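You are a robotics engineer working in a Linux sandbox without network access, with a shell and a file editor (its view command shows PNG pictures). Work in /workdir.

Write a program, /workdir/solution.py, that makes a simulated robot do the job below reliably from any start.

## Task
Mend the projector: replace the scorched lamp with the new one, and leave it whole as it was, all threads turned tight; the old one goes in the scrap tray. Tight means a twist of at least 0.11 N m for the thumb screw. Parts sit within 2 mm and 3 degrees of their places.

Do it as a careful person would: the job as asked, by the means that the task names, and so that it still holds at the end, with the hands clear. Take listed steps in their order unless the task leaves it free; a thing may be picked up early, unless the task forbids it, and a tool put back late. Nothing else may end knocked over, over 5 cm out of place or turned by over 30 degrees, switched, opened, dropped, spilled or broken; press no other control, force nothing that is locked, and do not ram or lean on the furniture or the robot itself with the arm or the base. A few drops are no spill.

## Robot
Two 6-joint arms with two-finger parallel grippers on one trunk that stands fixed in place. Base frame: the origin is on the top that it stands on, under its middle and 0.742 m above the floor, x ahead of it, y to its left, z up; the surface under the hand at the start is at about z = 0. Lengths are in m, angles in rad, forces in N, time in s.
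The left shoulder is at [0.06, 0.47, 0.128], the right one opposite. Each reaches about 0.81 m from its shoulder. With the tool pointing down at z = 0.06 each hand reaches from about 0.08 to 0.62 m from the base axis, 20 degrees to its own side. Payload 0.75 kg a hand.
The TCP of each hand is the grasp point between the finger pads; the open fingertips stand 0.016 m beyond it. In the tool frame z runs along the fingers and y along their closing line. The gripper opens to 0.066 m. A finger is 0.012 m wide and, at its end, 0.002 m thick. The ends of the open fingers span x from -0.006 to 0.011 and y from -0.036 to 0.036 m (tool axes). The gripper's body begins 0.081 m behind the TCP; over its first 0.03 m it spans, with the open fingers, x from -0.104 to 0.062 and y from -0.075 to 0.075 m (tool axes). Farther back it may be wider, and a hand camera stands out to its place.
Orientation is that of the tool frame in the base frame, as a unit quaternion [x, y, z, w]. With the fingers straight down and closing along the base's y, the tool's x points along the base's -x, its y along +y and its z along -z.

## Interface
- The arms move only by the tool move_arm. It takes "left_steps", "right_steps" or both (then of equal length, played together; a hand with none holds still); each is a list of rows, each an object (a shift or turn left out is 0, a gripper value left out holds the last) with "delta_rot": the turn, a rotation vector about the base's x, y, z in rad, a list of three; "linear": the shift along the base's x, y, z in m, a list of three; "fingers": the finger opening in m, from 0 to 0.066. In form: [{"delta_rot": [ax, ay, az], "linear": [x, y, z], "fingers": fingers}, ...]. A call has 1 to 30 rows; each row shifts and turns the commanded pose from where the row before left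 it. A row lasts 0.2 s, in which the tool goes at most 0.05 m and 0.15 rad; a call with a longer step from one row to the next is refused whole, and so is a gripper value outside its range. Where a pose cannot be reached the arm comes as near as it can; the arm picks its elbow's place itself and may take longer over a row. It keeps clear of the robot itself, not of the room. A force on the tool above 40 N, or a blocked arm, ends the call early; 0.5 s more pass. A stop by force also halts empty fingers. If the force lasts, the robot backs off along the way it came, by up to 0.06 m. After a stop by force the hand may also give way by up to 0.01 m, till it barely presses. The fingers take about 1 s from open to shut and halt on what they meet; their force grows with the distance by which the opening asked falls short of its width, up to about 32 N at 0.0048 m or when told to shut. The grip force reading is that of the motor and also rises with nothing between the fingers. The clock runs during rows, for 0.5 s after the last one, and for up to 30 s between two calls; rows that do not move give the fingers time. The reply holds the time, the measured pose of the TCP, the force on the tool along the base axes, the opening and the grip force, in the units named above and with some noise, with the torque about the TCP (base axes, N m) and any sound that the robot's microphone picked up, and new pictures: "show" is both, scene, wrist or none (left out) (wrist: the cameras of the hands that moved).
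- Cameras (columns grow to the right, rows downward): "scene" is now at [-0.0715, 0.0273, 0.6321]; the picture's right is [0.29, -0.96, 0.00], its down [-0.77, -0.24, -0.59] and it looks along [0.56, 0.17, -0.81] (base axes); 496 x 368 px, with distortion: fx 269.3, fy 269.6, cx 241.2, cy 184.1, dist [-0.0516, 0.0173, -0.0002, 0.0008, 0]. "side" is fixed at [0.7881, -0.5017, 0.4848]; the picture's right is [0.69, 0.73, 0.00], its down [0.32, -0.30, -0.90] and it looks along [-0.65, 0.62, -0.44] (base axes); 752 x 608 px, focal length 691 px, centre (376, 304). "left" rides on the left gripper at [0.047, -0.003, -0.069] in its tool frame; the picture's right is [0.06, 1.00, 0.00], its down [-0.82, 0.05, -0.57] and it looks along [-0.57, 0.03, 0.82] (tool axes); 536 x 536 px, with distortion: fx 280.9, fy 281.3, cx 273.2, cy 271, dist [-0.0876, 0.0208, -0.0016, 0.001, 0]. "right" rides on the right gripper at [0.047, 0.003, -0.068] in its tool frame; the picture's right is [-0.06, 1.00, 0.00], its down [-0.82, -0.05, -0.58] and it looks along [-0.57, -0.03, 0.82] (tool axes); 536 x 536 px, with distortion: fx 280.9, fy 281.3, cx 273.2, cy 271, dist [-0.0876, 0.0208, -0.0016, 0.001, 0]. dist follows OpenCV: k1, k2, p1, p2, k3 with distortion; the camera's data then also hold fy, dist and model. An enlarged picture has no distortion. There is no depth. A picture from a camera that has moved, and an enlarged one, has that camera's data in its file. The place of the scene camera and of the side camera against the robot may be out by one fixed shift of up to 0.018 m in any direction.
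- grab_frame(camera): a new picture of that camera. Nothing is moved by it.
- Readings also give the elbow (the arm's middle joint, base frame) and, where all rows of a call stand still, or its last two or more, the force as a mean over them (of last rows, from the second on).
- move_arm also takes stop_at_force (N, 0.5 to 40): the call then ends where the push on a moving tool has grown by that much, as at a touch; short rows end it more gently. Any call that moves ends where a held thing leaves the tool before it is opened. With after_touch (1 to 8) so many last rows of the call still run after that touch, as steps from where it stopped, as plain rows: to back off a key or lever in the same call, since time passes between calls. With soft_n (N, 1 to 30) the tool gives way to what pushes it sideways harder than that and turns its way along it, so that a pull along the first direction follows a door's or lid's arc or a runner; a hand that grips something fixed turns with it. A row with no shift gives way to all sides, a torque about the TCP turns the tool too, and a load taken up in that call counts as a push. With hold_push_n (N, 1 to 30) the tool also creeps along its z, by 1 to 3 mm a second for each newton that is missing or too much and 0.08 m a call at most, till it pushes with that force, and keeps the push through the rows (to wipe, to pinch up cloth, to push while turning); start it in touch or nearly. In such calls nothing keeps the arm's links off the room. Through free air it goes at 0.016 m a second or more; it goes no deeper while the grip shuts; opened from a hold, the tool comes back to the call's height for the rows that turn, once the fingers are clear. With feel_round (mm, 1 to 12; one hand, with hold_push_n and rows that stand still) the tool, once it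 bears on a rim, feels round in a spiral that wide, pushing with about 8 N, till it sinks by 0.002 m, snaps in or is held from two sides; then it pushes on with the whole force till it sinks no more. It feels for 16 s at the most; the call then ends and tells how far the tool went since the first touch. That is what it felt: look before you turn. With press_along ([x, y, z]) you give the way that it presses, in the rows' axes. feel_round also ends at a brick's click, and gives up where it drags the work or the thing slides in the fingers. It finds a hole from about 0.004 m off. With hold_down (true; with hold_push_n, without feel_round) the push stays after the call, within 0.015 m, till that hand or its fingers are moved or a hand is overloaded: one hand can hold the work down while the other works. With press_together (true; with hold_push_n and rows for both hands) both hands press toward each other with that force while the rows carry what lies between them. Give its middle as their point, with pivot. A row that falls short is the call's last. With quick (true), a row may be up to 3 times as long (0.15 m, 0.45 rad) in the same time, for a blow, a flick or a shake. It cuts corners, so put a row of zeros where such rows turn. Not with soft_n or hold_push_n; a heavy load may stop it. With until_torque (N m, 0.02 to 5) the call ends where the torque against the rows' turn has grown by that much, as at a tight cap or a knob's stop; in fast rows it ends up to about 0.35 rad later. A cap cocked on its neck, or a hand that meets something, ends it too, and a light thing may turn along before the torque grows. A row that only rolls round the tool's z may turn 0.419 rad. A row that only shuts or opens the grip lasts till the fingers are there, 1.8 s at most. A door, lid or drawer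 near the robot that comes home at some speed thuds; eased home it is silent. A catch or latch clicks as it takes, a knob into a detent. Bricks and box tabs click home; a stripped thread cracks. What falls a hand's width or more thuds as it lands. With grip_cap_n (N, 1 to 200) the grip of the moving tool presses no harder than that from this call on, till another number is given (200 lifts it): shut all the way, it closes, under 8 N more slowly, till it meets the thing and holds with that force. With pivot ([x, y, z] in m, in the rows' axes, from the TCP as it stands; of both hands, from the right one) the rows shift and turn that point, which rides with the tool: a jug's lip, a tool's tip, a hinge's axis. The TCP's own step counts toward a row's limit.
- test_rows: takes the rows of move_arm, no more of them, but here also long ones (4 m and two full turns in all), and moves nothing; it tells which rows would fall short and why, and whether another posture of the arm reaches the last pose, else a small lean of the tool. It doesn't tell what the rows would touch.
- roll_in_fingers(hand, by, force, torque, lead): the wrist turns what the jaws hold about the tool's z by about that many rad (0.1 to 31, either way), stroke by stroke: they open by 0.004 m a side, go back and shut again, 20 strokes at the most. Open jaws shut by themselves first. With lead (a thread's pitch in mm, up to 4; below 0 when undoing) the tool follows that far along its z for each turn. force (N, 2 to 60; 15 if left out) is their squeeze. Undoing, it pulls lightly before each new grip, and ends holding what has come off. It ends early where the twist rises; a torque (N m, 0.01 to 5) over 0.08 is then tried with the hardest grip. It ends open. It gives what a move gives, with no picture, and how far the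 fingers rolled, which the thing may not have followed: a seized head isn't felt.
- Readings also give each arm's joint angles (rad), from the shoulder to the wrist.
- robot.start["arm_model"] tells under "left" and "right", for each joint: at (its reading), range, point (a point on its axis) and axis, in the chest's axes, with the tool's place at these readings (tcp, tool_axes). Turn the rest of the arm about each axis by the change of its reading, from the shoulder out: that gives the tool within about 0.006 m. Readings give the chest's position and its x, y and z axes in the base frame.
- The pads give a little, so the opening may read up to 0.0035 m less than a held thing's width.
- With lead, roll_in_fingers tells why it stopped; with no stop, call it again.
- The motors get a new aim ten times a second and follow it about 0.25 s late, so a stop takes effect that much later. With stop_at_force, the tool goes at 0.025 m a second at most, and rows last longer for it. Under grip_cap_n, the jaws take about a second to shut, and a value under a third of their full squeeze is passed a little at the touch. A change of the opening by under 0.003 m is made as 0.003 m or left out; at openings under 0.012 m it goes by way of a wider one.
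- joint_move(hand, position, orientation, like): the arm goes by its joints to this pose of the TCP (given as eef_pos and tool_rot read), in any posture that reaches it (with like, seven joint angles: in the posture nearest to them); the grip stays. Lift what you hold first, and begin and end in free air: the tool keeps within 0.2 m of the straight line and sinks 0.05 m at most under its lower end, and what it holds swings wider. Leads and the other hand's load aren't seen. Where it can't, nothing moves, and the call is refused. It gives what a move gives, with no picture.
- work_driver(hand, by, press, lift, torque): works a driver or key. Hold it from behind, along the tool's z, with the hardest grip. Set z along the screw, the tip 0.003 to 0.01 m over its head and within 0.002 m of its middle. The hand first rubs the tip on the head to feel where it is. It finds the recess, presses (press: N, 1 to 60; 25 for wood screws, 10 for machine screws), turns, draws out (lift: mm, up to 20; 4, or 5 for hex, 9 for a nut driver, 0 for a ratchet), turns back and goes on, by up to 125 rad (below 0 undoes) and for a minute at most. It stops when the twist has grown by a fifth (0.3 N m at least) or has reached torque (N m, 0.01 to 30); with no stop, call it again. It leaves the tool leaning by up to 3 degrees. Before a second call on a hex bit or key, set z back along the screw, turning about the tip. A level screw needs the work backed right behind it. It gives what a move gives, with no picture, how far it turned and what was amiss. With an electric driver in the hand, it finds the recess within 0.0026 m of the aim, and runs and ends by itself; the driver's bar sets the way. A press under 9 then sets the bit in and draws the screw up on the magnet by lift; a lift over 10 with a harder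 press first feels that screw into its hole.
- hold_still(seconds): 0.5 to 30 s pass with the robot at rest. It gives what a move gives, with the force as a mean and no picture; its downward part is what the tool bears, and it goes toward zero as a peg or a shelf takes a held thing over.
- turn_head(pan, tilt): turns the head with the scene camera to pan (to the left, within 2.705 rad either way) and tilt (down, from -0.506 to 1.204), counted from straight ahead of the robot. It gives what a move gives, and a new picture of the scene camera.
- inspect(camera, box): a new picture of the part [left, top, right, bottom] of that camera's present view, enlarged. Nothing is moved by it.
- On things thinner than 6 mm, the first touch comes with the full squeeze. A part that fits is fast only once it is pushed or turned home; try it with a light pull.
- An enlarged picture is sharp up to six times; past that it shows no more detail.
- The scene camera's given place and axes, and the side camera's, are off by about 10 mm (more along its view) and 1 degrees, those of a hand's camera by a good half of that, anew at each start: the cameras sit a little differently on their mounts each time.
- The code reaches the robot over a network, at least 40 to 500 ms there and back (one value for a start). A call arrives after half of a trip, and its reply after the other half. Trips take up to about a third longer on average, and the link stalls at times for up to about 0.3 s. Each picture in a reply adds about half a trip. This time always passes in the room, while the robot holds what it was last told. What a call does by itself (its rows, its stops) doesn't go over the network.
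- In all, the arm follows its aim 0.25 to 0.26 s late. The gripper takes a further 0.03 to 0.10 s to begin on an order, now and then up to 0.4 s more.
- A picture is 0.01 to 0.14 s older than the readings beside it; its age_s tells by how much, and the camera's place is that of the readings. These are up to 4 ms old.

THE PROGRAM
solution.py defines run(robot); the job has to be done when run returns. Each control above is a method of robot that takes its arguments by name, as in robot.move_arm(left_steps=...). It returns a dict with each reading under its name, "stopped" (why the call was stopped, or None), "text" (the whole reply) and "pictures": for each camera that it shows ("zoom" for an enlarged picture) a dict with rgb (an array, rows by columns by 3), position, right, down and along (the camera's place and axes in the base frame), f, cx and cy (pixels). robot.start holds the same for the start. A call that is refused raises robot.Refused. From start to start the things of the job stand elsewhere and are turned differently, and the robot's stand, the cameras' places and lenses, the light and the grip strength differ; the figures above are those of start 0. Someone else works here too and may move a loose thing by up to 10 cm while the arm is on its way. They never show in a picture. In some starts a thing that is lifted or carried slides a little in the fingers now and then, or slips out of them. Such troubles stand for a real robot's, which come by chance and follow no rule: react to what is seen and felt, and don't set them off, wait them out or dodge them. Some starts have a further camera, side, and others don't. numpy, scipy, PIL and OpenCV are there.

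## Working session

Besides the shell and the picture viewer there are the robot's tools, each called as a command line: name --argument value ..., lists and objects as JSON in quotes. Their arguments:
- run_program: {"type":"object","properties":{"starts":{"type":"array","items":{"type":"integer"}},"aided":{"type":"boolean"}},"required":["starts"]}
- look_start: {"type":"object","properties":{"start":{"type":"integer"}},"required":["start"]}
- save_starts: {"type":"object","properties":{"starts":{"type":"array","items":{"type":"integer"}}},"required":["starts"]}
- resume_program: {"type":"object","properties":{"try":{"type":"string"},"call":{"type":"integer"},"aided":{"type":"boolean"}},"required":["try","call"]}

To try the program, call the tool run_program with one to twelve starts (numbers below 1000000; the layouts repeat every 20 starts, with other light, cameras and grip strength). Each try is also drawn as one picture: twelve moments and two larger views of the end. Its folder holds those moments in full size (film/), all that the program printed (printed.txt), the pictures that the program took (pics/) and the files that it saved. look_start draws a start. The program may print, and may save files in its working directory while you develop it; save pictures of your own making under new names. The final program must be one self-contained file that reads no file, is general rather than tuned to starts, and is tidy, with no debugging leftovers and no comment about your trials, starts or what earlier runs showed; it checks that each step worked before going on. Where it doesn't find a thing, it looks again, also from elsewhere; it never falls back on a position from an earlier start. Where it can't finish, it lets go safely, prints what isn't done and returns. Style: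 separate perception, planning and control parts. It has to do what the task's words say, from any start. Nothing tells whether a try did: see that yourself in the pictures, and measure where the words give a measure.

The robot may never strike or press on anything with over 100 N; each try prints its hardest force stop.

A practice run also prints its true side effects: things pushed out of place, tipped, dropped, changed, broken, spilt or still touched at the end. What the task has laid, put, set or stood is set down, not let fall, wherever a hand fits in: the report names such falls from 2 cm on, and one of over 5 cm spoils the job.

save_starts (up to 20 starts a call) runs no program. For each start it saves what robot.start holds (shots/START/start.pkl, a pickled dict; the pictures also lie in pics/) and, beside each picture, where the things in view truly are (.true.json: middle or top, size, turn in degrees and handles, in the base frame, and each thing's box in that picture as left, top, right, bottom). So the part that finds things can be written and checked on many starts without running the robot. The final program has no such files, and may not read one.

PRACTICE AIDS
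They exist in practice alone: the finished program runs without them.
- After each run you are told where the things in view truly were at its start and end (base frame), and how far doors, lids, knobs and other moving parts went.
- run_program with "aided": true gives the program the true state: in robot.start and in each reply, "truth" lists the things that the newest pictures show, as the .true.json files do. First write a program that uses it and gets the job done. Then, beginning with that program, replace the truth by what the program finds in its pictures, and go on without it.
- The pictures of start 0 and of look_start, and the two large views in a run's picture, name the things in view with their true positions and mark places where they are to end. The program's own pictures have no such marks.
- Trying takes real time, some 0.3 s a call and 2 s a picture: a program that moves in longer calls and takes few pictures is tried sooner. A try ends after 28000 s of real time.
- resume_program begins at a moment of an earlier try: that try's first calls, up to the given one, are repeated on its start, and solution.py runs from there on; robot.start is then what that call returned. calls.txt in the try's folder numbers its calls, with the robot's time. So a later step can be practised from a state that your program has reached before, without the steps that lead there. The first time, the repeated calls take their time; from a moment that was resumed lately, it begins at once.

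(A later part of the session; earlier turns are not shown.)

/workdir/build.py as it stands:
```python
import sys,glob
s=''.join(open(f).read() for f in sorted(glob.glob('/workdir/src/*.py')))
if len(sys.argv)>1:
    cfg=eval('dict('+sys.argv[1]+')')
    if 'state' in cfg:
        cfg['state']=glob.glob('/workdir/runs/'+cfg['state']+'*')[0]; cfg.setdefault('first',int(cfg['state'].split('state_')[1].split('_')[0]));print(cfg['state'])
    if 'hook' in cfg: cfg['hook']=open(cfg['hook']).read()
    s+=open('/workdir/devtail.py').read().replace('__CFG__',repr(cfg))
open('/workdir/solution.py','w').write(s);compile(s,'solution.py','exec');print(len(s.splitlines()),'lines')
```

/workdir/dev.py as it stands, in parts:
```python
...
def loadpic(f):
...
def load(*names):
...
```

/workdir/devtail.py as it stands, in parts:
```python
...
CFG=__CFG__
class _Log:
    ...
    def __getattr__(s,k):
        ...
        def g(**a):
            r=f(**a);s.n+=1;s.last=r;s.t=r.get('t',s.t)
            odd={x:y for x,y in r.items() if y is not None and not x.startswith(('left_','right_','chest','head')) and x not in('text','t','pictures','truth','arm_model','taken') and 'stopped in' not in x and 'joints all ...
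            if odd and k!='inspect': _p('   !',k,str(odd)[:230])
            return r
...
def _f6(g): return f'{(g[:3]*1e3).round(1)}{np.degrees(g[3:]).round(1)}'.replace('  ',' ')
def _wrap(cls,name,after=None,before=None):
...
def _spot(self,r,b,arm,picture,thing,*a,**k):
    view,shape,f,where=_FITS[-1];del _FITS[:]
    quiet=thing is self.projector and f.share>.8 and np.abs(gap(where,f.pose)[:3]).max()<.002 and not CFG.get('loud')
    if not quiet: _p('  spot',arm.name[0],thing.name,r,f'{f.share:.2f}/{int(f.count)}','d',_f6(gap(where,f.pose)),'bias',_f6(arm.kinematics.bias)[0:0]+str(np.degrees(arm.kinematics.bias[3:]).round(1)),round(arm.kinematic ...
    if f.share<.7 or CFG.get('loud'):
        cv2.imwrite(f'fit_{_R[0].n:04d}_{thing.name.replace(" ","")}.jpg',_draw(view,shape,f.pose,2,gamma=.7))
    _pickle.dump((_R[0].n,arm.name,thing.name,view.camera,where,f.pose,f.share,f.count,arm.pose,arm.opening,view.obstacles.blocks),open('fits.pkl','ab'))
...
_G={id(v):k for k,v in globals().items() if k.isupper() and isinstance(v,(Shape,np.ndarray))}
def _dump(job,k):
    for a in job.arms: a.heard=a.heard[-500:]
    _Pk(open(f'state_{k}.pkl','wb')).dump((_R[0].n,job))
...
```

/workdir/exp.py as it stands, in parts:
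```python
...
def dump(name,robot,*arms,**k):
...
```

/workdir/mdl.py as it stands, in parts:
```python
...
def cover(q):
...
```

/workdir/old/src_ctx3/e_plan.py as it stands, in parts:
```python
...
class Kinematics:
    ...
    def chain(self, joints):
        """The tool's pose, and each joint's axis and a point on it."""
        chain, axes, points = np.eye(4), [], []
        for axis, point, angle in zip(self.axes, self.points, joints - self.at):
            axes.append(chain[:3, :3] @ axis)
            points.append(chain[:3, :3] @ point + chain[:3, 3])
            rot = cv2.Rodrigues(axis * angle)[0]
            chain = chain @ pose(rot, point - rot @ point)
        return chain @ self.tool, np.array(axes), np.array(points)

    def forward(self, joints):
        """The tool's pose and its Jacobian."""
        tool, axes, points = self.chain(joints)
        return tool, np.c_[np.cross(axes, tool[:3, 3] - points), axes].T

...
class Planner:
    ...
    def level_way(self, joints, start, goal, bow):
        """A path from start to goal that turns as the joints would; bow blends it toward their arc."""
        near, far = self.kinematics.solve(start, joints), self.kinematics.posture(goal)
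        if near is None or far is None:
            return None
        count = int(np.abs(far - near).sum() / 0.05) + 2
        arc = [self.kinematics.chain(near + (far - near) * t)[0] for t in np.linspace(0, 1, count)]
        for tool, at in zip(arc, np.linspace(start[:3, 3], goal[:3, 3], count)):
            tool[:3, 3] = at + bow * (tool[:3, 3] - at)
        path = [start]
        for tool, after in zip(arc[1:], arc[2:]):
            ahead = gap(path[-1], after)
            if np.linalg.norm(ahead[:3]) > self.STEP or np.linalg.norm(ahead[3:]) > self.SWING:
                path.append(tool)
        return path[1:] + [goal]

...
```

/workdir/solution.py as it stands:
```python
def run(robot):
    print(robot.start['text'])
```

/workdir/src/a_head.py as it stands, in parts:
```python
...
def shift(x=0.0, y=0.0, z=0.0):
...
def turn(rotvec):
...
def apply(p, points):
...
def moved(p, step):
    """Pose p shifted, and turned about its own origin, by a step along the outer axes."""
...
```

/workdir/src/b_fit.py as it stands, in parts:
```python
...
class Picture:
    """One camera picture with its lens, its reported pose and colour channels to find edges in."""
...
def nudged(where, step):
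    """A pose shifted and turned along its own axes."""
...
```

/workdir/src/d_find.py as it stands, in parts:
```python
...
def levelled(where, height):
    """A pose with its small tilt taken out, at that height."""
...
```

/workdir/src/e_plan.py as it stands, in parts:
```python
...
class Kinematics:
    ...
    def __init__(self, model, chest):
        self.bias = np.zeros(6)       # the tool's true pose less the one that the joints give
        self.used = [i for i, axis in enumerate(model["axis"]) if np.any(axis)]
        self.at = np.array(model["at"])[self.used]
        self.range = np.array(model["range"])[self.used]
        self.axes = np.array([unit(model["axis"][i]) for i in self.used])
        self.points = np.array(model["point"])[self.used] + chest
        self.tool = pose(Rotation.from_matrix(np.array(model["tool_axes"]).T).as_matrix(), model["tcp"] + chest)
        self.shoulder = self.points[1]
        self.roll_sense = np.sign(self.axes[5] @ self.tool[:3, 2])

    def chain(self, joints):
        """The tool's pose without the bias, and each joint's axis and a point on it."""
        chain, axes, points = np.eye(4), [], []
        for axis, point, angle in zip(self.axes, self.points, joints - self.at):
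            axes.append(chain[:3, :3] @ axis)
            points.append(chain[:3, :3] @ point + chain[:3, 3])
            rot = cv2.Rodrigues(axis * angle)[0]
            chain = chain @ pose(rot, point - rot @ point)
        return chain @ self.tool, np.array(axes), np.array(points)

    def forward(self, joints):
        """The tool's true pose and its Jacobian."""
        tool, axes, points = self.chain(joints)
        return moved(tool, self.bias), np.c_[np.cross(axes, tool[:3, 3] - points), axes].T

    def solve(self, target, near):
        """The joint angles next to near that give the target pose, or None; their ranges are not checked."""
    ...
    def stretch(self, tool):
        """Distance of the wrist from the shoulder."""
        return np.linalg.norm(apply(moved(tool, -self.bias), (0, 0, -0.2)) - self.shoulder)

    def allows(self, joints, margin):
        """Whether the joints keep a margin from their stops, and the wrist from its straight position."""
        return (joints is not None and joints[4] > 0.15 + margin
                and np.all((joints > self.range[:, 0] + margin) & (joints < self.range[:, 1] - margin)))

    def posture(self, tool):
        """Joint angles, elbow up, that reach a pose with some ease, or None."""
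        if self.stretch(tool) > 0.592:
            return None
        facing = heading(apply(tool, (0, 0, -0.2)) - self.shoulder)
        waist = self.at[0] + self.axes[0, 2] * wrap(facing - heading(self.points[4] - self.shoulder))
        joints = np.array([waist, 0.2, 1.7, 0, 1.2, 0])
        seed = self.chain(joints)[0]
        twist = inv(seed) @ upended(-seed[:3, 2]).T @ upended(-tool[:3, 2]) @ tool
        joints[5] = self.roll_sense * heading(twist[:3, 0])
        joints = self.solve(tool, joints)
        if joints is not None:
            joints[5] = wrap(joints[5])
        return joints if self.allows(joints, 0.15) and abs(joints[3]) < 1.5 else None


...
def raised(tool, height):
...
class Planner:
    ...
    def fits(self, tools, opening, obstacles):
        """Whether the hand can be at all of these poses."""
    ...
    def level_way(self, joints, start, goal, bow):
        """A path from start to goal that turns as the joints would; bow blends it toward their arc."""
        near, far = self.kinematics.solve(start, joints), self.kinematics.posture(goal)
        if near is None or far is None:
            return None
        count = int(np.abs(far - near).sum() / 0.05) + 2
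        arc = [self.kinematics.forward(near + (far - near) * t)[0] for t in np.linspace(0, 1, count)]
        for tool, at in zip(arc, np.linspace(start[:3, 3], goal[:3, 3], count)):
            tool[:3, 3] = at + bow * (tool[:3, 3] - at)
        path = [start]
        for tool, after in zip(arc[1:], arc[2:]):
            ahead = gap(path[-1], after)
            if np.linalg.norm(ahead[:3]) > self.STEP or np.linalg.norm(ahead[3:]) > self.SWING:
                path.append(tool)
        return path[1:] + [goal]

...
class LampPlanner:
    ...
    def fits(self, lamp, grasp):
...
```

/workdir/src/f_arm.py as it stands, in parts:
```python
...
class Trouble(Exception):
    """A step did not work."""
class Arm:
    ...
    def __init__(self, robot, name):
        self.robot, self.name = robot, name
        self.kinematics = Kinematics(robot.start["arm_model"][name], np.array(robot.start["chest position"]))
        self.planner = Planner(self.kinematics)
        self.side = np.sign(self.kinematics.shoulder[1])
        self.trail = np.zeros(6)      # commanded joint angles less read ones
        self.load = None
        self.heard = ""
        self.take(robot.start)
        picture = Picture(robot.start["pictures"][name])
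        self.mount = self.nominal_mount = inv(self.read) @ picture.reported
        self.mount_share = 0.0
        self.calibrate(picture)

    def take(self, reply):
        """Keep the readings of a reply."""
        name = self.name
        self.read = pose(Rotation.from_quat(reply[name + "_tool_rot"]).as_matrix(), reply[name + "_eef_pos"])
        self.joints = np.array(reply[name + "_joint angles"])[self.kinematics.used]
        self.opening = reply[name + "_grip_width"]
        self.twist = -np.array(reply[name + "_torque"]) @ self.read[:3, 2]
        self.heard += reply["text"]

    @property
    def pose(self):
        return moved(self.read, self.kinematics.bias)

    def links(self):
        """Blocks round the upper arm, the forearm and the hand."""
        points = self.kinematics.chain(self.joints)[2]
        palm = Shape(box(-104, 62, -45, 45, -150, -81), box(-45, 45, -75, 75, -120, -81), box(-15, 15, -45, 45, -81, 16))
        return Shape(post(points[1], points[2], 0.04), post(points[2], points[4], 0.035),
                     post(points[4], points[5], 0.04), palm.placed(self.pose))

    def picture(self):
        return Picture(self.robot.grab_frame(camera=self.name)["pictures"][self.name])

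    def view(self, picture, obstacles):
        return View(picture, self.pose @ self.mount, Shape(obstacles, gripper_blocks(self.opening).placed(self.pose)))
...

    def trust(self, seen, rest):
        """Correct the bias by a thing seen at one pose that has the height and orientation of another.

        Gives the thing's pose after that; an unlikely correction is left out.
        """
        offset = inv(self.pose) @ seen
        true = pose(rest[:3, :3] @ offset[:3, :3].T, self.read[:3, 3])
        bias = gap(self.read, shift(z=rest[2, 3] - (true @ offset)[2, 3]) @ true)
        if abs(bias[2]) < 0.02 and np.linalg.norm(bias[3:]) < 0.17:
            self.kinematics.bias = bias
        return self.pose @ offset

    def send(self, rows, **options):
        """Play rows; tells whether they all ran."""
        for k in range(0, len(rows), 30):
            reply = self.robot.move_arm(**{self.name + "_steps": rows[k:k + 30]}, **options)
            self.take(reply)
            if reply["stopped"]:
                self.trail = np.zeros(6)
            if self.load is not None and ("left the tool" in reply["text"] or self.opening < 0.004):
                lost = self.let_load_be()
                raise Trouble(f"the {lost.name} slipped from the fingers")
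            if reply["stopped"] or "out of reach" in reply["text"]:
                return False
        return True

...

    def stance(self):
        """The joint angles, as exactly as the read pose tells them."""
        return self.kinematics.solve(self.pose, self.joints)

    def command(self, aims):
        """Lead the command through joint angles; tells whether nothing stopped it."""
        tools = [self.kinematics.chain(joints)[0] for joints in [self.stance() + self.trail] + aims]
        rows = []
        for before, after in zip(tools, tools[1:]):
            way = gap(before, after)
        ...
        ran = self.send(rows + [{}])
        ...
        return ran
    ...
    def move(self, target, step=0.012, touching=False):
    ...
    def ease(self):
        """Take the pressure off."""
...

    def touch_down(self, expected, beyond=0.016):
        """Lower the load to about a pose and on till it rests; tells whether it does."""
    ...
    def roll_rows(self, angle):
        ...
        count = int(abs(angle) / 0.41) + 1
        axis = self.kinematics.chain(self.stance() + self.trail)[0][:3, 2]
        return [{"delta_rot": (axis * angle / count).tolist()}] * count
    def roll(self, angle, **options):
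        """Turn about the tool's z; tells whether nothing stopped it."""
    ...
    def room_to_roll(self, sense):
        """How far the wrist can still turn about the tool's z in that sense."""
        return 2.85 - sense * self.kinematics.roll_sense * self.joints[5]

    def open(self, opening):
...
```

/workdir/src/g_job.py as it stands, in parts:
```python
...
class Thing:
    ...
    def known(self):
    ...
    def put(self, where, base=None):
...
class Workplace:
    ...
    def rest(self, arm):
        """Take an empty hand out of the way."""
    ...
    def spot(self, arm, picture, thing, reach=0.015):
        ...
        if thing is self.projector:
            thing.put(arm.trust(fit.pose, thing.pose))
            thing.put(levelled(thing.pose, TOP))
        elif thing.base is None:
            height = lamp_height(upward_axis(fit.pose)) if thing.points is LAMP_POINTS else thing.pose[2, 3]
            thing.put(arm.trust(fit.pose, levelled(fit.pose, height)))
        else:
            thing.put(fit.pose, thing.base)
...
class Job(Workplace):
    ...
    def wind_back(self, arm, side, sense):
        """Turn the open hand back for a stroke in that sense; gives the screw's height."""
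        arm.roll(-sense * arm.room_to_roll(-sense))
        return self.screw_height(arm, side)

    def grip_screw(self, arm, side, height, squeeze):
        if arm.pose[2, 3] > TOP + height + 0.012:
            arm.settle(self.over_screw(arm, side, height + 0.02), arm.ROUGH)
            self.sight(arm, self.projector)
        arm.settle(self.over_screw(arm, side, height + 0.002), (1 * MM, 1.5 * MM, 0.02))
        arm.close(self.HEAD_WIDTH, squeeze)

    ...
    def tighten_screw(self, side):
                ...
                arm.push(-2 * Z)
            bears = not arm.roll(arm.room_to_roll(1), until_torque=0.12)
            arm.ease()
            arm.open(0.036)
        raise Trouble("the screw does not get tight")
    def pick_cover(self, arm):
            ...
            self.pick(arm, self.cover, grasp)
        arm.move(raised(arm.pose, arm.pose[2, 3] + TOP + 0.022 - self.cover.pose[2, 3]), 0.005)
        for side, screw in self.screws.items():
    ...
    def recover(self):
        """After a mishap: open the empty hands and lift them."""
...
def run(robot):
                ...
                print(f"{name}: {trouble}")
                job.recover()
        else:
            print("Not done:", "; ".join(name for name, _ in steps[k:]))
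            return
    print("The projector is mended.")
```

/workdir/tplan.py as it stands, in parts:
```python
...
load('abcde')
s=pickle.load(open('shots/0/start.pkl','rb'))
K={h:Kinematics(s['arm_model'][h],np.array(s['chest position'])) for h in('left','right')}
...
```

```bash
cd /workdir && python3 - <<'E'
s=open('src/e_plan.py').read()
s=s.replace("        self.bias = np.zeros(6)       # the tool's true pose less the one that the joints give\n","        self.offsets = np.zeros(6)       # true joint angles less read ones\n")
s=s.replace('''"""The tool's pose without the bias, and each''','''"""The tool's pose, and each''')
s=s.replace('''        """The tool's true pose and its Jacobian."""
        tool, axes, points = self.chain(joints)
        return moved(tool, self.bias), np.c_''','''        """The tool's pose and its Jacobian."""
        tool, axes, points = self.chain(joints)
        return tool, np.c_''')
s=s.replace("apply(moved(tool, -self.bias), (0, 0, -0.2))","apply(tool, (0, 0, -0.2))")
s=s.replace("arc = [self.kinematics.forward(near","arc = [self.kinematics.chain(near")
s=s.replace('''        return (joints is not None and joints[4] > 0.15 + margin
                and np.all((joints > self.range[:, 0] + margin) & (joints < self.range[:, 1] - margin)))''','''        if joints is None:
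            return False
        read = joints - self.offsets
        return read[4] > 0.15 + margin and np.all((read > self.range[:, 0] + margin) & (read < self.range[:, 1] - margin))''')
open('src/e_plan.py','w').write(s)

s=open('src/f_arm.py').read()
s=s.replace('''        self.joints = np.array(reply[name + "_joint angles"])[self.kinematics.used]
''','''        rounded = np.array(reply[name + "_joint angles"])[self.kinematics.used]
        exact = self.kinematics.solve(self.read, rounded)
        self.read_joints = rounded if exact is None else exact
''')
s=s.replace('''    @property
    def pose(self):
        return moved(self.read, self.kinematics.bias)
''','''    @property
    def joints(self):
        return self.read_joints + self.kinematics.offsets

    @property
    def pose(self):
        return self.kinematics.chain(self.joints)[0]
''')
i=s.index('    def trust(');j=s.index('    def send(')
s=s[:i]+'''    def trust(self, seen, rest):
        """Correct the joints' offsets by a thing seen at one pose that has the height and orientation of another.

        Gives the thing's pose after that; an unlikely correction is left out.
        """
        ahead = inv(self.pose) @ seen
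        true = pose(rest[:3, :3] @ ahead[:3, :3].T, self.pose[:3, 3])
        true[2, 3] += rest[2, 3] - (true @ ahead)[2, 3]
        error, joints = gap(self.read, true), self.kinematics.solve(true, self.joints)
        if joints is not None and abs(error[2]) < 0.03 and np.linalg.norm(error[3:]) < 0.19:
            self.kinematics.offsets = joints - self.read_joints
        return self.pose @ ahead

'''+s[j:]
i=s.index('    def stance(');j=s.index('    def command(')
s=s[:i]+s[j:]
s=s.replace("tools = [self.kinematics.chain(joints)[0] for joints in [self.stance() + self.trail] + aims]","tools = [self.kinematics.chain(joints - self.kinematics.offsets)[0] for joints in [self.joints + self.trail] + aims]")
s=s.replace("axis = self.kinematics.chain(self.stance() + self.trail)","axis = self.kinematics.chain(self.read_joints + self.trail)")
s=s.replace("self.stance()","self.joints")
s=s.replace("self.kinematics.roll_sense * self.joints[5]","self.kinematics.roll_sense * self.read_joints[5]")
s=s.replace('''    def touch_down(''','''    def centre(self):
        """Bring the command to where the arm is, so that it has no reason to creep."""
        self.command([self.joints])

    def touch_down(''')
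open('src/f_arm.py','w').write(s)

s=open('src/g_job.py').read()
s=s.replace('''        arm.roll(-sense * arm.room_to_roll(-sense))
''','''        if not arm.roll(-sense * arm.room_to_roll(-sense), until_torque=0.15):
            raise Trouble("a finger catches beside the screw")
''')
s=s.replace('''height + 0.002), (1 * MM, 1.5 * MM, 0.02))
''','''height + 0.005), (1 * MM, 1.5 * MM, 0.02))
        arm.centre()
''')
s=s.replace("height + 0.012:","height + 0.015:").replace("height + 0.02), arm.ROUGH)","height + 0.022), arm.ROUGH)")
s=s.replace('''            bears = not arm.roll(arm.room_to_roll(1), until_torque=0.12)
            arm.ease()
''','''            bears = not arm.roll(arm.room_to_roll(1), until_torque=0.12)
            arm.centre()
''')
s=s.replace('''                job.recover()
        else:''','''            try:
                job.recover()
            except (Trouble, robot.Refused) as trouble:
                print(f"{name}: {trouble}")
        else:''')
open('src/g_job.py','w').write(s)

s=open('devtail.py').read()
s=s.replace("""'bias',_f6(arm.kinematics.bias)[0:0]+str(np.degrees(arm.kinematics.bias[3:]).round(1)),round(arm.kinematics.bias[2]*1e3,1),""","""'dq',np.degrees(arm.kinematics.offsets).round(1),""")
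s=s.replace("            odd={","            _pickle.dump((s.n,k,a,{x:y for x,y in r.items() if x not in('pictures','text','truth')}),open('log.pkl','ab'))\n            odd={")
s=s.replace("and 'joints allow' not in x}","and 'joints allow' not in x and 'so far' not in x}")
s=s.replace("def _dump(job,k):","""def _recover(self):
    if CFG.get('halt',1): raise SystemExit
_wrap(Job,'recover',None,_recover)
def _dump(job,k):""")
open('devtail.py','w').write(s)
E
python3 build.py "loud=0"
```

```text
1706 lines
```

run_program --starts '[0]'

```text
start 0: the program ran to its end; ended at 50 s after 20 calls; force stops 0; side effects: none; picture: runs/020_start0/film.png
truly, at the start (base frame, m): lamp cover middle [0.271, 0.048, 0.115], turned -90.0 degrees; new lamp middle [0.224, 0.399, 0.03], turned 139.0 degrees; thumb screw middle [0.271, 0.104, 0.113], turned -90.0 degrees; thumb screw middle [0.271, -0.008, 0.113], turned -90.0 degrees; scrap tray top [0.29, -0.21, 0.004], turned -90.0 degrees; white projector middle [0.301, 0.1, 0.054], turned -90.0 degrees; scrap tray middle [0.29, -0.21, 0.014], turned -90.0 degrees; leaflet middle [0.566, 0.049, 0.133], turned -92.0 degrees
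truly, at the end (base frame, m): lamp cover middle [0.271, 0.048, 0.115], turned -90.0 degrees; new lamp middle [0.246, 0.421, 0.03], turned 140.0 degrees; thumb screw middle [0.271, 0.104, 0.113], turned -90.0 degrees; thumb screw middle [0.271, -0.008, 0.113], turned -90.0 degrees; scrap tray top [0.29, -0.21, 0.004], turned -90.0 degrees; white projector middle [0.301, 0.1, 0.054], turned -90.0 degrees; scrap tray middle [0.29, -0.21, 0.014], turned -90.0 degrees; coiled network cable middle [0.66, -0.42, 0.01], turned -50.0 degrees
   0     0   mount l 0.81 [-9.9 -4.8 7.8][-0.3 0.2 -0.3]
   0     0   mount r 0.97 [ 7.1 4.7 -8.4][ 0.4 -0.3 -0.1]
   0     0 STEP 0 find the projector
   1     4   travel l [0.33 0.47 0.25] miss [0.6 1.8 6.3] 4s
   2     8   travel r [ 0.33 -0.47  0.25] miss [ 2.6  4.3 14.6] 5s
   3    10   detect projector True [296.3 59.1 107. ][0. 0. 0.4] 0.6s
   4    16   travel l [0.296 0.059 0.227] miss [1.2 6.9 5.4] 6s
   5    16   spot l projector True 0.79/197 d [-34.4 -5.5  6.7][-0.4 5.3 2.5] dq [ 2.  -2.2  4.4 -4.9 -4.5 -0.9] 
   5    16 STEP 1 stand the new lamp up
   6    23   travel l [0.33 0.47 0.25] miss [1.1 4.9 5.3] 7s
   8    24   detect new lamp True [233.8 432.1 29.6][-97.8 -45.2 -97.8] 2.6s
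   9    30   travel l [0.234 0.432 0.17 ] miss [ 0.9  7.7 14.3] 6s
  10    30   mount l 0.84 [-0. -0. -0.][-0. 0. -0.]
  10    30   spot l new lamp True 0.89/211 d [ -2.4 -14.2 -13.2][-0.5 -0.7 0.2] dq [ 2.4 -1.8  1.6 -5.2 -1.2 -0.5] 
  10    30  pick new lamp 0.0415 lean 40 [229.3 419.3 29.6][-97.7 -45.3 -97.7]
  12    38   travel l [0.261 0.457 0.069] miss [1.6 2.  9.5] 5s
  13    38   spot l new lamp True 0.60/170 d [ 0.8 -7.7 6.1][-0.8 1.6 -0.5] dq [ 2.6 -2.4  2.7 -5.2 -3.5 -1.1] 
  15    40   spot l new lamp True 0.60/194 d [-0.3 0.3 0.5][ 0.1 0.2 -0.2] dq [ 2.5 -2.4  2.8 -5.1 -3.6 -1.3] 
  17    42   spot l new lamp True 0.60/174 d [-0.  0.2 0.1][ 0.2 -0.5 0.2] dq [ 2.5 -2.   2.6 -5.1 -3.4 -1.2] 
  19    47   closed 0.0415 0.0415
  20    50    ! move_arm {'stopped': 'stopped in row 8 (left hand): the held thing left the tool; the commanded pose is now the measured one'}
stand the new lamp up: the new lamp slipped from the fingers
  20    50 END cpu 7
```

```bash
cd /workdir && cat > tbias.py <<'E'
from dev import *
load('abcdefg')
def records(f):
    f=open(f,'rb')
    while True:
        try: yield pickle.load(f)
        except EOFError: return
s=pickle.load(open('shots/0/start.pkl','rb'))
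class R: start=s
a=Arm(R,'left');K=a.kinematics
h=np.radians(49);u=np.array([np.cos(h),np.sin(h),0]);L0=pose(np.c_[Z,np.cross(u,Z),u],np.array([.224,.399,.0296])+u*.0175)
L1=shift(.332,.375,.056)@turn(Z*np.radians(114-90));P=shift(.271,.048,TOP)
D=[]
for run in('016_start0','020_start0'):
    pics=sorted(glob.glob(f'runs/{run}/pics/*_left.png'))[1:];ns=[]
    for d in records(f'runs/{run}/fits.pkl'):
        if d[0] not in ns: ns.append(d[0])
        if d[6]<.5 or d[2]=='cover' or d[0] in(21,47): continue
        p=Picture(loadpic(pics[ns.index(d[0])]));read=p.reported@inv(a.nominal_mount)
        T=P if d[2]=='projector' else L0 if d[0]<20 else L1
        if d[2]!='projector' and d[0]>20:
            T=min([L1@turn(Z*k*np.pi/2) for k in range(4)],key=lambda t:np.linalg.norm(gap(t,d[5])[3:]))
        true=T@inv(d[5])@d[8];q=K.posture(read);qt=K.solve(true,q)
        g=gap(read,true);print(run[:3],d[0],d[2][:4],q.round(2),(g[:3]*1e3).round(1),np.degrees(g[3:]).round(1),np.degrees(qt-q).round(1));D.append((q,true))
def res(x,w=1):
    return np.concatenate([gap(K.chain(q+x[:6])[0]@nudged(np.eye(4),np.r_[x[6:9],0,0,0]*w),t)*[1e3,1e3,1e3,150,150,150] for q,t in D])
for w in(0,1):
    o=least_squares(res,np.zeros(9),args=(w,));print(np.degrees(o.x[:6]).round(1),o.x[6:]*1e3);print(o.fun.reshape(-1,6).round(1))
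E
python3 tbias.py
```

```text
016 5 proj [ 1.05  0.43  0.99 -0.    1.73 -0.  ] [-0.2 -8.  -7.8] [  0.8 -10.4  -5.6] [ 4.4 -2.5  6.1 -9.6 -7.8 -1.6]
016 10 new  [ 0.19 -0.55  2.24  0.02  1.52  0.02] [ 2.9  5.6 -1.7] [ 7.6 -1.  -4.3] [ 6.4  0.9  0.  -7.5  0.1  3. ]
016 13 new  [-0.3   0.1   2.25  0.43  1.49  0.45] [ -9.9   4.8 -16.5] [ 5.4 -1.2 -6.1] [ 3.3 -0.3  1.8 -5.4 -4.4 -0.2]
016 15 new  [-0.29  0.11  2.24  0.47  1.47  0.45] [-10.1   4.6 -10.8] [ 5.  -2.4 -5.9] [ 2.8 -1.7  1.9 -5.  -3.7 -0.9]
016 17 new  [-0.28  0.11  2.28  0.48  1.43  0.43] [-10.4   4.7 -10.5] [ 4.1 -1.7 -6.2] [ 2.6 -0.9  1.4 -4.8 -2.9 -1.3]
016 32 new  [ 0.2  -0.22  1.98  0.1   1.41 -0.03] [1.7 1.9 3.9] [ 3.6 -4.3 -4.4] [ 2.7 -2.   1.  -4.5 -2.3 -0.9]
016 35 proj [1.06 0.36 1.1  0.07 1.66 0.02] [-1.3 -8.3 -8.2] [-3.5 -8.4 -3. ] [  3.1  -4.1   8.   -5.8 -10.9  -0.6]
016 38 proj [ 0.98  0.25  1.45  0.11  1.53 -2.85] [ 2.  -7.2 -5.5] [ 2.  -3.9 -5.2] [ 2.5  1.4 -1.3 -4.6 -0.5 -2.2]
016 41 proj [ 1.    0.23  1.54  0.08  1.4  -2.83] [ 2.  -7.5 -4. ] [ 1.  -4.9 -4.7] [ 2.6  0.5 -0.1 -4.8 -2.1 -1.2]
020 5 proj [ 1.05  0.42  1.   -0.    1.72 -0.  ] [-0.3 -7.8 -7.7] [  0.8 -10.5  -5.6] [ 4.5 -2.6  6.3 -9.7 -8.  -1.5]
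020 10 new  [ 0.17 -0.57  2.21  0.08  1.53  0.01] [4.5 3.9 9.7] [ 5.2 -1.6 -4. ] [ 4.4  0.4 -2.2 -5.5  1.3  0.7]
020 13 new  [-0.33  0.09  2.24  0.45  1.47  0.43] [-10.    4.2 -14.3] [ 5.7 -3.5 -6. ] [ 3.  -2.2  2.8 -5.1 -5.5 -1.5]
020 15 new  [-0.29  0.1   2.24  0.47  1.47  0.45] [-10.1   4.6 -10.9] [ 4.7 -2.4 -5.8] [ 2.6 -1.6  1.9 -4.8 -3.7 -1.3]
020 17 new  [-0.27  0.12  2.27  0.48  1.42  0.44] [-10.3   4.8 -10.6] [ 4.2 -1.5 -6.2] [ 2.7 -0.8  1.3 -4.9 -2.9 -1. ]
[ 3.  -0.3  1.  -5.4 -3.  -1.2] [0. 0. 0.]
[[  1.3   1.5  -6.1   0.5 -12.   -5.5]
 [ -5.4  -2.2   2.3   7.9   5.8   2.1]
 [ -1.5  -1.5  -4.3   2.3   0.1   2.1]
 [ -1.3  -1.    1.9   0.8  -2.7   2.2]
 [ -0.8  -1.1   2.1  -1.1  -0.7   2. ]
 [ -4.1  -1.    8.5  -2.9  -2.1   1.8]
 [  0.2   0.2  -5.3 -10.6  -6.1   0.7]
 [  1.3  -1.3  -0.9   3.2   4.7  -1.2]
 [  1.6  -1.4  -0.4   0.7   2.2   1.3]
 [  1.2   1.7  -6.    0.4 -12.3  -5.3]
 [ -3.1  -4.1  14.6   1.1   4.4   1.3]
 [ -1.4  -1.2  -1.8   2.4  -6.4   1.7]
 [ -1.2  -1.    1.8  -0.   -2.9   2.3]
 [ -0.8  -1.    1.9  -0.8  -0.2   2. ]]
[ 2.9  0.1  1.9 -5.5 -4.5 -1.4] [ 3.7228 -1.2585 -6.7359]
[[  2.8   1.4  -4.5   0.8 -11.6  -4.7]
 [ -3.2  -1.3   1.7   7.9   6.3   2.9]
 [ -1.4  -1.5  -5.7   1.4   0.4   1.6]
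 [ -1.   -1.2   0.5  -0.2  -2.6   1.6]
 [ -0.3  -1.5   0.5  -2.2  -0.5   1.4]
 [ -1.5  -1.    8.5  -3.   -1.6   2.2]
 [  1.5  -0.4  -3.8 -10.3  -5.7   1.2]
 [ -3.7   1.7   0.2   3.6   5.1  -0.8]
 [ -2.7   1.    0.4   1.1   2.6   1.8]
 [  2.7   1.6  -4.4   0.6 -11.9  -4.5]
 [ -1.1  -3.5  14.1   1.1   5.    1.8]
 [ -1.   -1.3  -3.2   1.5  -6.2   1.2]
 [ -0.9  -1.3   0.4  -1.   -2.7   1.7]
 [ -0.3  -1.4   0.3  -1.8   0.    1.4]]
```

```bash
cd /workdir && sed -i 's/true=T@inv(d\[5\])@d\[8\]/true=T@inv(d[5])@d[3]@inv(a.mount)/' tbias.py && python3 tbias.py
```

```text
016 5 proj [ 1.05  0.43  0.99 -0.    1.73 -0.  ] [-0.5 -8.  -3.9] [ 0.5 -5.2 -3. ] [ 2.5 -0.4  1.5 -4.8 -3.3 -1. ]
016 10 new  [ 0.19 -0.55  2.24  0.02  1.52  0.02] [ 2.8  5.7 -3. ] [ 4.  -3.1 -4.1] [ 3.2 -1.2  1.3 -4.6 -2.2 -0.3]
016 13 new  [-0.3   0.1   2.25  0.43  1.49  0.45] [-9.8  4.7 -9.7] [ 4.6 -2.1 -6.1] [ 2.8 -1.6  1.8 -4.9 -3.4 -0.9]
016 15 new  [-0.29  0.11  2.24  0.47  1.47  0.45] [-10.1   4.6 -10.4] [ 4.8 -2.3 -5.9] [ 2.7 -1.6  1.8 -5.  -3.5 -1. ]
016 17 new  [-0.28  0.11  2.28  0.48  1.43  0.43] [-10.4   4.6 -10.3] [ 4.4 -1.9 -6.2] [ 2.8 -1.2  1.5 -4.9 -3.2 -1. ]
016 32 new  [ 0.2  -0.22  1.98  0.1   1.41 -0.03] [ 1.8  1.8 -3.3] [ 4.1 -3.1 -4.4] [ 2.9 -0.9  1.3 -4.8 -2.5 -0.7]
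016 35 proj [1.06 0.36 1.1  0.07 1.66 0.02] [-1.4 -8.2 -5.8] [ 0.4 -5.7 -3. ] [ 2.9 -0.4  1.7 -5.3 -3.6 -0.8]
016 38 proj [ 0.98  0.25  1.45  0.11  1.53 -2.85] [ 2.  -7.2 -5.5] [ 1.1 -4.9 -4. ] [ 2.6  0.5  0.1 -4.8 -2.2 -1. ]
016 41 proj [ 1.    0.23  1.54  0.08  1.4  -2.83] [ 2.  -7.5 -4.7] [ 1.  -4.9 -4.4] [ 2.6  0.6 -0.  -4.8 -2.1 -1. ]
020 5 proj [ 1.05  0.42  1.   -0.    1.72 -0.  ] [-0.6 -7.8 -3.9] [ 0.4 -5.2 -3. ] [ 2.5 -0.5  1.7 -4.8 -3.3 -1. ]
020 10 new  [ 0.17 -0.57  2.21  0.08  1.53  0.01] [ 4.3  4.  -3.6] [ 4.8 -2.4 -4. ] [ 4.1 -0.1  0.6 -5.2 -1.8  0.4]
020 13 new  [-0.33  0.09  2.24  0.45  1.47  0.43] [-10.1   4.1  -9.7] [ 4.9 -1.9 -6.1] [ 2.8 -1.6  1.7 -5.1 -3.3 -0.9]
020 15 new  [-0.29  0.1   2.24  0.47  1.47  0.45] [-10.1   4.5 -10.5] [ 4.7 -2.2 -5.9] [ 2.7 -1.6  1.8 -4.9 -3.5 -1. ]
020 17 new  [-0.27  0.12  2.27  0.48  1.42  0.44] [-10.3   4.8 -10.2] [ 4.4 -2.  -6.2] [ 2.7 -1.2  1.5 -4.9 -3.1 -1. ]
[ 2.6 -0.4  1.2 -4.8 -2.9 -1.1] [0. 0. 0.]
[[ 1.1  0.1 -2.1 -0.1 -0.   0.5]
 [-3.7 -1.3  1.9 -0.3 -0.   0.8]
 [-1.  -0.3  1.7  1.6 -2.3 -0.1]
 [-1.   0.1  1.4  1.6 -2.7  0. ]
 [-0.6 -0.   1.3  1.  -1.6 -0.3]
 [-2.4 -0.9  1.8  0.1  0.2  0.4]
 [ 0.2 -1.  -2.8  0.2 -1.3  0.2]
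 [ 1.9 -2.5 -1.   1.   0.6  0.4]
 [ 2.2 -2.7 -1.   1.2  0.5  0.5]
 [ 1.   0.2 -2.1 -0.1 -0.1  0.5]
 [-1.6 -3.1  2.1  1.4  1.7  0.1]
 [-1.2 -0.1  2.   1.7 -2.1 -0.4]
 [-0.9  0.1  1.4  1.5 -2.6  0.1]
 [-0.6  0.1  1.3  1.  -1.6 -0.3]]
[ 2.6 -0.1  1.8 -4.8 -3.9 -1.2] [ 2.9011 -0.3587 -4.4184]
[[ 2.  -0.2 -0.9  0.2  0.2  1.1]
 [-2.2 -1.   1.3 -0.2  0.3  1.3]
 [-0.8 -0.3  0.6  1.  -2.1 -0.5]
 [-0.6 -0.   0.3  1.  -2.5 -0.4]
 [-0.  -0.3  0.1  0.3 -1.5 -0.7]
 [-0.6 -1.1  1.7  0.1  0.5  0.7]
 [ 1.  -1.6 -1.7  0.5 -1.1  0.6]
 [-1.3  0.4 -0.1  1.4  0.8  0.7]
 [-0.6 -0.1 -0.4  1.5  0.7  0.8]
 [ 1.9 -0.  -0.9  0.2  0.1  1. ]
 [-0.3 -3.1  1.6  1.5  2.1  0.4]
 [-0.8 -0.2  0.8  1.1 -2.  -0.8]
 [-0.5 -0.1  0.3  0.9 -2.4 -0.3]
 [-0.  -0.2  0.1  0.3 -1.4 -0.7]]
```

```bash
cd /workdir && python3 - <<'E'
s=open('src/f_arm.py').read()
i=s.index('    def trust(');j=s.index('    def send(')
s=s[:i]+'''    def learn(self, seen, rest, noise):
        """Refine the joints' offsets by a thing that is seen at one pose and must be at another.

        noise tells how well its height and its turns about x, y and z are known. Gives its pose as seen after that.
        """
        ahead, miss = inv(self.pose) @ seen, gap(seen, rest)[2:]
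        _, axes, points = self.kinematics.chain(self.joints)
        slopes = np.c_[np.cross(axes, seen[:3, 3] - points), axes].T[2:]
        weight = np.linalg.inv(slopes @ self.doubt @ slopes.T + np.diag(np.square(noise)))
        if np.abs(self.read_joints - self.learnt_at)[:5].max() > 0.1 and miss @ weight @ miss < 36:
            gain = self.doubt @ slopes.T @ weight
            self.kinematics.offsets = self.kinematics.offsets + gain @ miss
            self.doubt = self.doubt - gain @ slopes @ self.doubt + np.eye(6) * 0.002 ** 2
            self.learnt_at = self.read_joints
        return self.pose @ ahead

'''+s[j:]
s=s.replace('''        picture = Picture(robot.start["pictures"][name])
''','''        reach = self.kinematics.forward(self.joints)[1][:3]
        self.doubt = np.linalg.inv(np.eye(6) / 0.05 ** 2 + reach.T @ reach / 0.007 ** 2)     # covariance of the offsets
        self.learnt_at = np.full(6, np.inf)
        picture = Picture(robot.start["pictures"][name])
''')
open('src/f_arm.py','w').write(s)
s=open('src/g_job.py').read()
s=s.replace('''            thing.put(arm.trust(fit.pose, thing.pose))
            thing.put(levelled(thing.pose, TOP))
''','''            thing.put(arm.learn(fit.pose, levelled(thing.pose, TOP), (0.0015, 0.008, 0.008, 0.02)))
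''')
s=s.replace('''else thing.pose[2, 3]
            thing.put(arm.trust(fit.pose, levelled(fit.pose, height)))
''','''else 0.0
            thing.put(arm.learn(fit.pose, levelled(fit.pose, height), (0.003, 0.015, 0.015, 1.0)))
''')
s=s.replace("if arm.pose[2, 3] > TOP + height + 0.015:","if (inv(self.projector.pose) @ arm.pose)[2, 3] > height + 0.015:")
s=s.replace("arm.move(raised(arm.pose, arm.pose[2, 3] + TOP + 0.022 - self.cover.pose[2, 3]), 0.005)","arm.move(shift(z=max(0.0, 0.022 - (inv(self.projector.pose) @ self.cover.pose)[2, 3])) @ arm.pose, 0.005)")
open('src/g_job.py','w').write(s)
E
python3 build.py "halt=0"
```

```text
1711 lines
```

run_program --starts '[0]'

```text
start 0: the program ran to its end; ended at 873 s after 458 calls; force stops 0; side effects: none; picture: runs/021_start0/film.png
truly, at the start (base frame, m): lamp cover middle [0.271, 0.048, 0.115], turned -90.0 degrees; new lamp middle [0.224, 0.399, 0.03], turned 139.0 degrees; thumb screw middle [0.271, 0.104, 0.113], turned -90.0 degrees; thumb screw middle [0.271, -0.008, 0.113], turned -90.0 degrees; scrap tray top [0.29, -0.21, 0.004], turned -90.0 degrees; white projector middle [0.301, 0.1, 0.054], turned -90.0 degrees; scrap tray middle [0.29, -0.21, 0.014], turned -90.0 degrees; leaflet middle [0.566, 0.049, 0.133], turned -92.0 degrees
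truly, at the end (base frame, m): lamp cover middle [0.271, 0.048, 0.115], turned -90.0 degrees; new lamp middle [0.271, 0.048, 0.065], turned -90.0 degrees; thumb screw middle [0.594, 0.503, 0.011], turned 49.0 degrees; thumb screw middle [0.266, -0.003, 0.12], turned -10.0 degrees; scorched lamp middle [0.292, -0.209, 0.043], turned -90.0 degrees; scrap tray top [0.29, -0.21, 0.004], turned -90.0 degrees; white projector middle [0.3, 0.1, 0.054], turned -90.0 degrees; leaflet middle [0.566, 0.049, 0.133], turned -92.0 degrees; scrap tray middle [0.29, -0.21, 0.014], turned -90.0 degrees; coiled network cable middle [0.66, -0.42, 0.01], turned -50.0 degrees
.3][-0.1 0.2 -0.1] dq [ 2.1  0.3  0.3 -4.8 -2.5 -1.2] 
 403   769   spot l projector True 1.00/38 d [-4.3 -1.2 0.4][ 0. -0.  0.1] dq [ 2.1  0.3  0.3 -4.8 -2.5 -1.3] 
 409   778   settle 6 [0.5 0.5 9.1]
 410   778   spot l cover True 0.90/145 d [ 0. -0. -0.1][ 0.1 0. -0. ] dq [ 2.1  0.3  0.3 -4.8 -2.5 -1.3] 
 413   781   spot l cover True 0.91/146 d [-0. 0. 0.][ 0. -0.1 -0. ] dq [ 2.1  0.3  0.3 -4.8 -2.5 -1.3] 
 413   781   spot l projector True 1.00/67 d [ 3.3 -0.5 1.2][-0.1 3.2 0.1] dq [ 2.1  0.3  0.3 -4.8 -2.5 -1.3] 
 418   788   settle 5 [0.3 0.7 5. ]
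 422   796    ! move_arm {'heard': 'thud'}
 423   796   spot l projector True 0.98/107 d [-3.5 0.3 -2.1][ 0.6 -3.3 0.1] dq [ 2.1  0.3  0.3 -4.8 -2.6 -1.3] 
 423   796   spot l cover True 0.99/269 d [ 2.  2. -2.9][-0.  0.1 -0. ] dq [ 2.1  0.3  0.3 -4.8 -2.6 -1.3] local [-0. -0.1 -0.4][-0.3 -0.1 -0.2]
 423   796 STEP 8 tighten the left screw
 425   800   travel l [0.274 0.049 0.227] miss [ 0.2  0.8 18.3] 3s
 426   800   spot l cover True 1.00/379 d [-0.  0.1 -0.8][ 0.1 -0.7 -0. ] dq [ 2.2  0.4  0.2 -4.9 -2.7 -1.2] local [-0. -0. -1.2][-0.2 -0.8 -0.2]
 427   804   travel l [0.275 0.104 0.158] miss [1.4 0.5 5.4] 4s
tighten the left screw: the left screw does not stand in its insert
 431   810 STEP 8 tighten the left screw
 434   822   travel l [0.275 0.05  0.226] miss [ 2.6  8.7 30. ] 10s
 435   822   spot l cover True 1.00/374 d [ 0. -0.  0.1][-0. -0. 0.] dq [ 2.1  0.4  0.2 -4.9 -2.6 -1.3] local [-0. -0. -1.1][-0.2 -0.9 -0.2]
 436   825   travel l [0.275 0.104 0.158] miss [1.6 1.7 5.4] 3s
tighten the left screw: the left screw does not stand in its insert
 440   831 STEP 8 tighten the left screw
 443   843   travel l [0.275 0.05  0.225] miss [ 2.5 10.4 31.4] 10s
 444   843   spot l cover True 1.00/373 d [-0. -0.  0.1][0. 0. 0.] dq [ 2.1  0.4  0.2 -4.9 -2.6 -1.3] local [-0.1 -0.1 -1.1][-0.2 -0.9 -0.2]
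 445   846   travel l [0.276 0.104 0.158] miss [1.9 2.1 7.2] 3s
tighten the left screw: the left screw does not stand in its insert
 449   852 STEP 8 tighten the left screw
 452   864   travel l [0.275 0.05  0.226] miss [ 2.9  8.7 29. ] 10s
 453   864   spot l cover True 1.00/375 d [ 0.  0. -0.1][-0. -0.1 -0. ] dq [ 2.1  0.5  0.2 -4.9 -2.6 -1.3] local [-0. -0.1 -1.2][-0.2 -0.9 -0.2]
 454   867   travel l [0.276 0.104 0.158] miss [2.3 0.6 3.3] 3s
tighten the left screw: the left screw does not stand in its insert
Not done: tighten the left screw; tighten the right screw; take the hands clear
 458   873 END cpu 31
```

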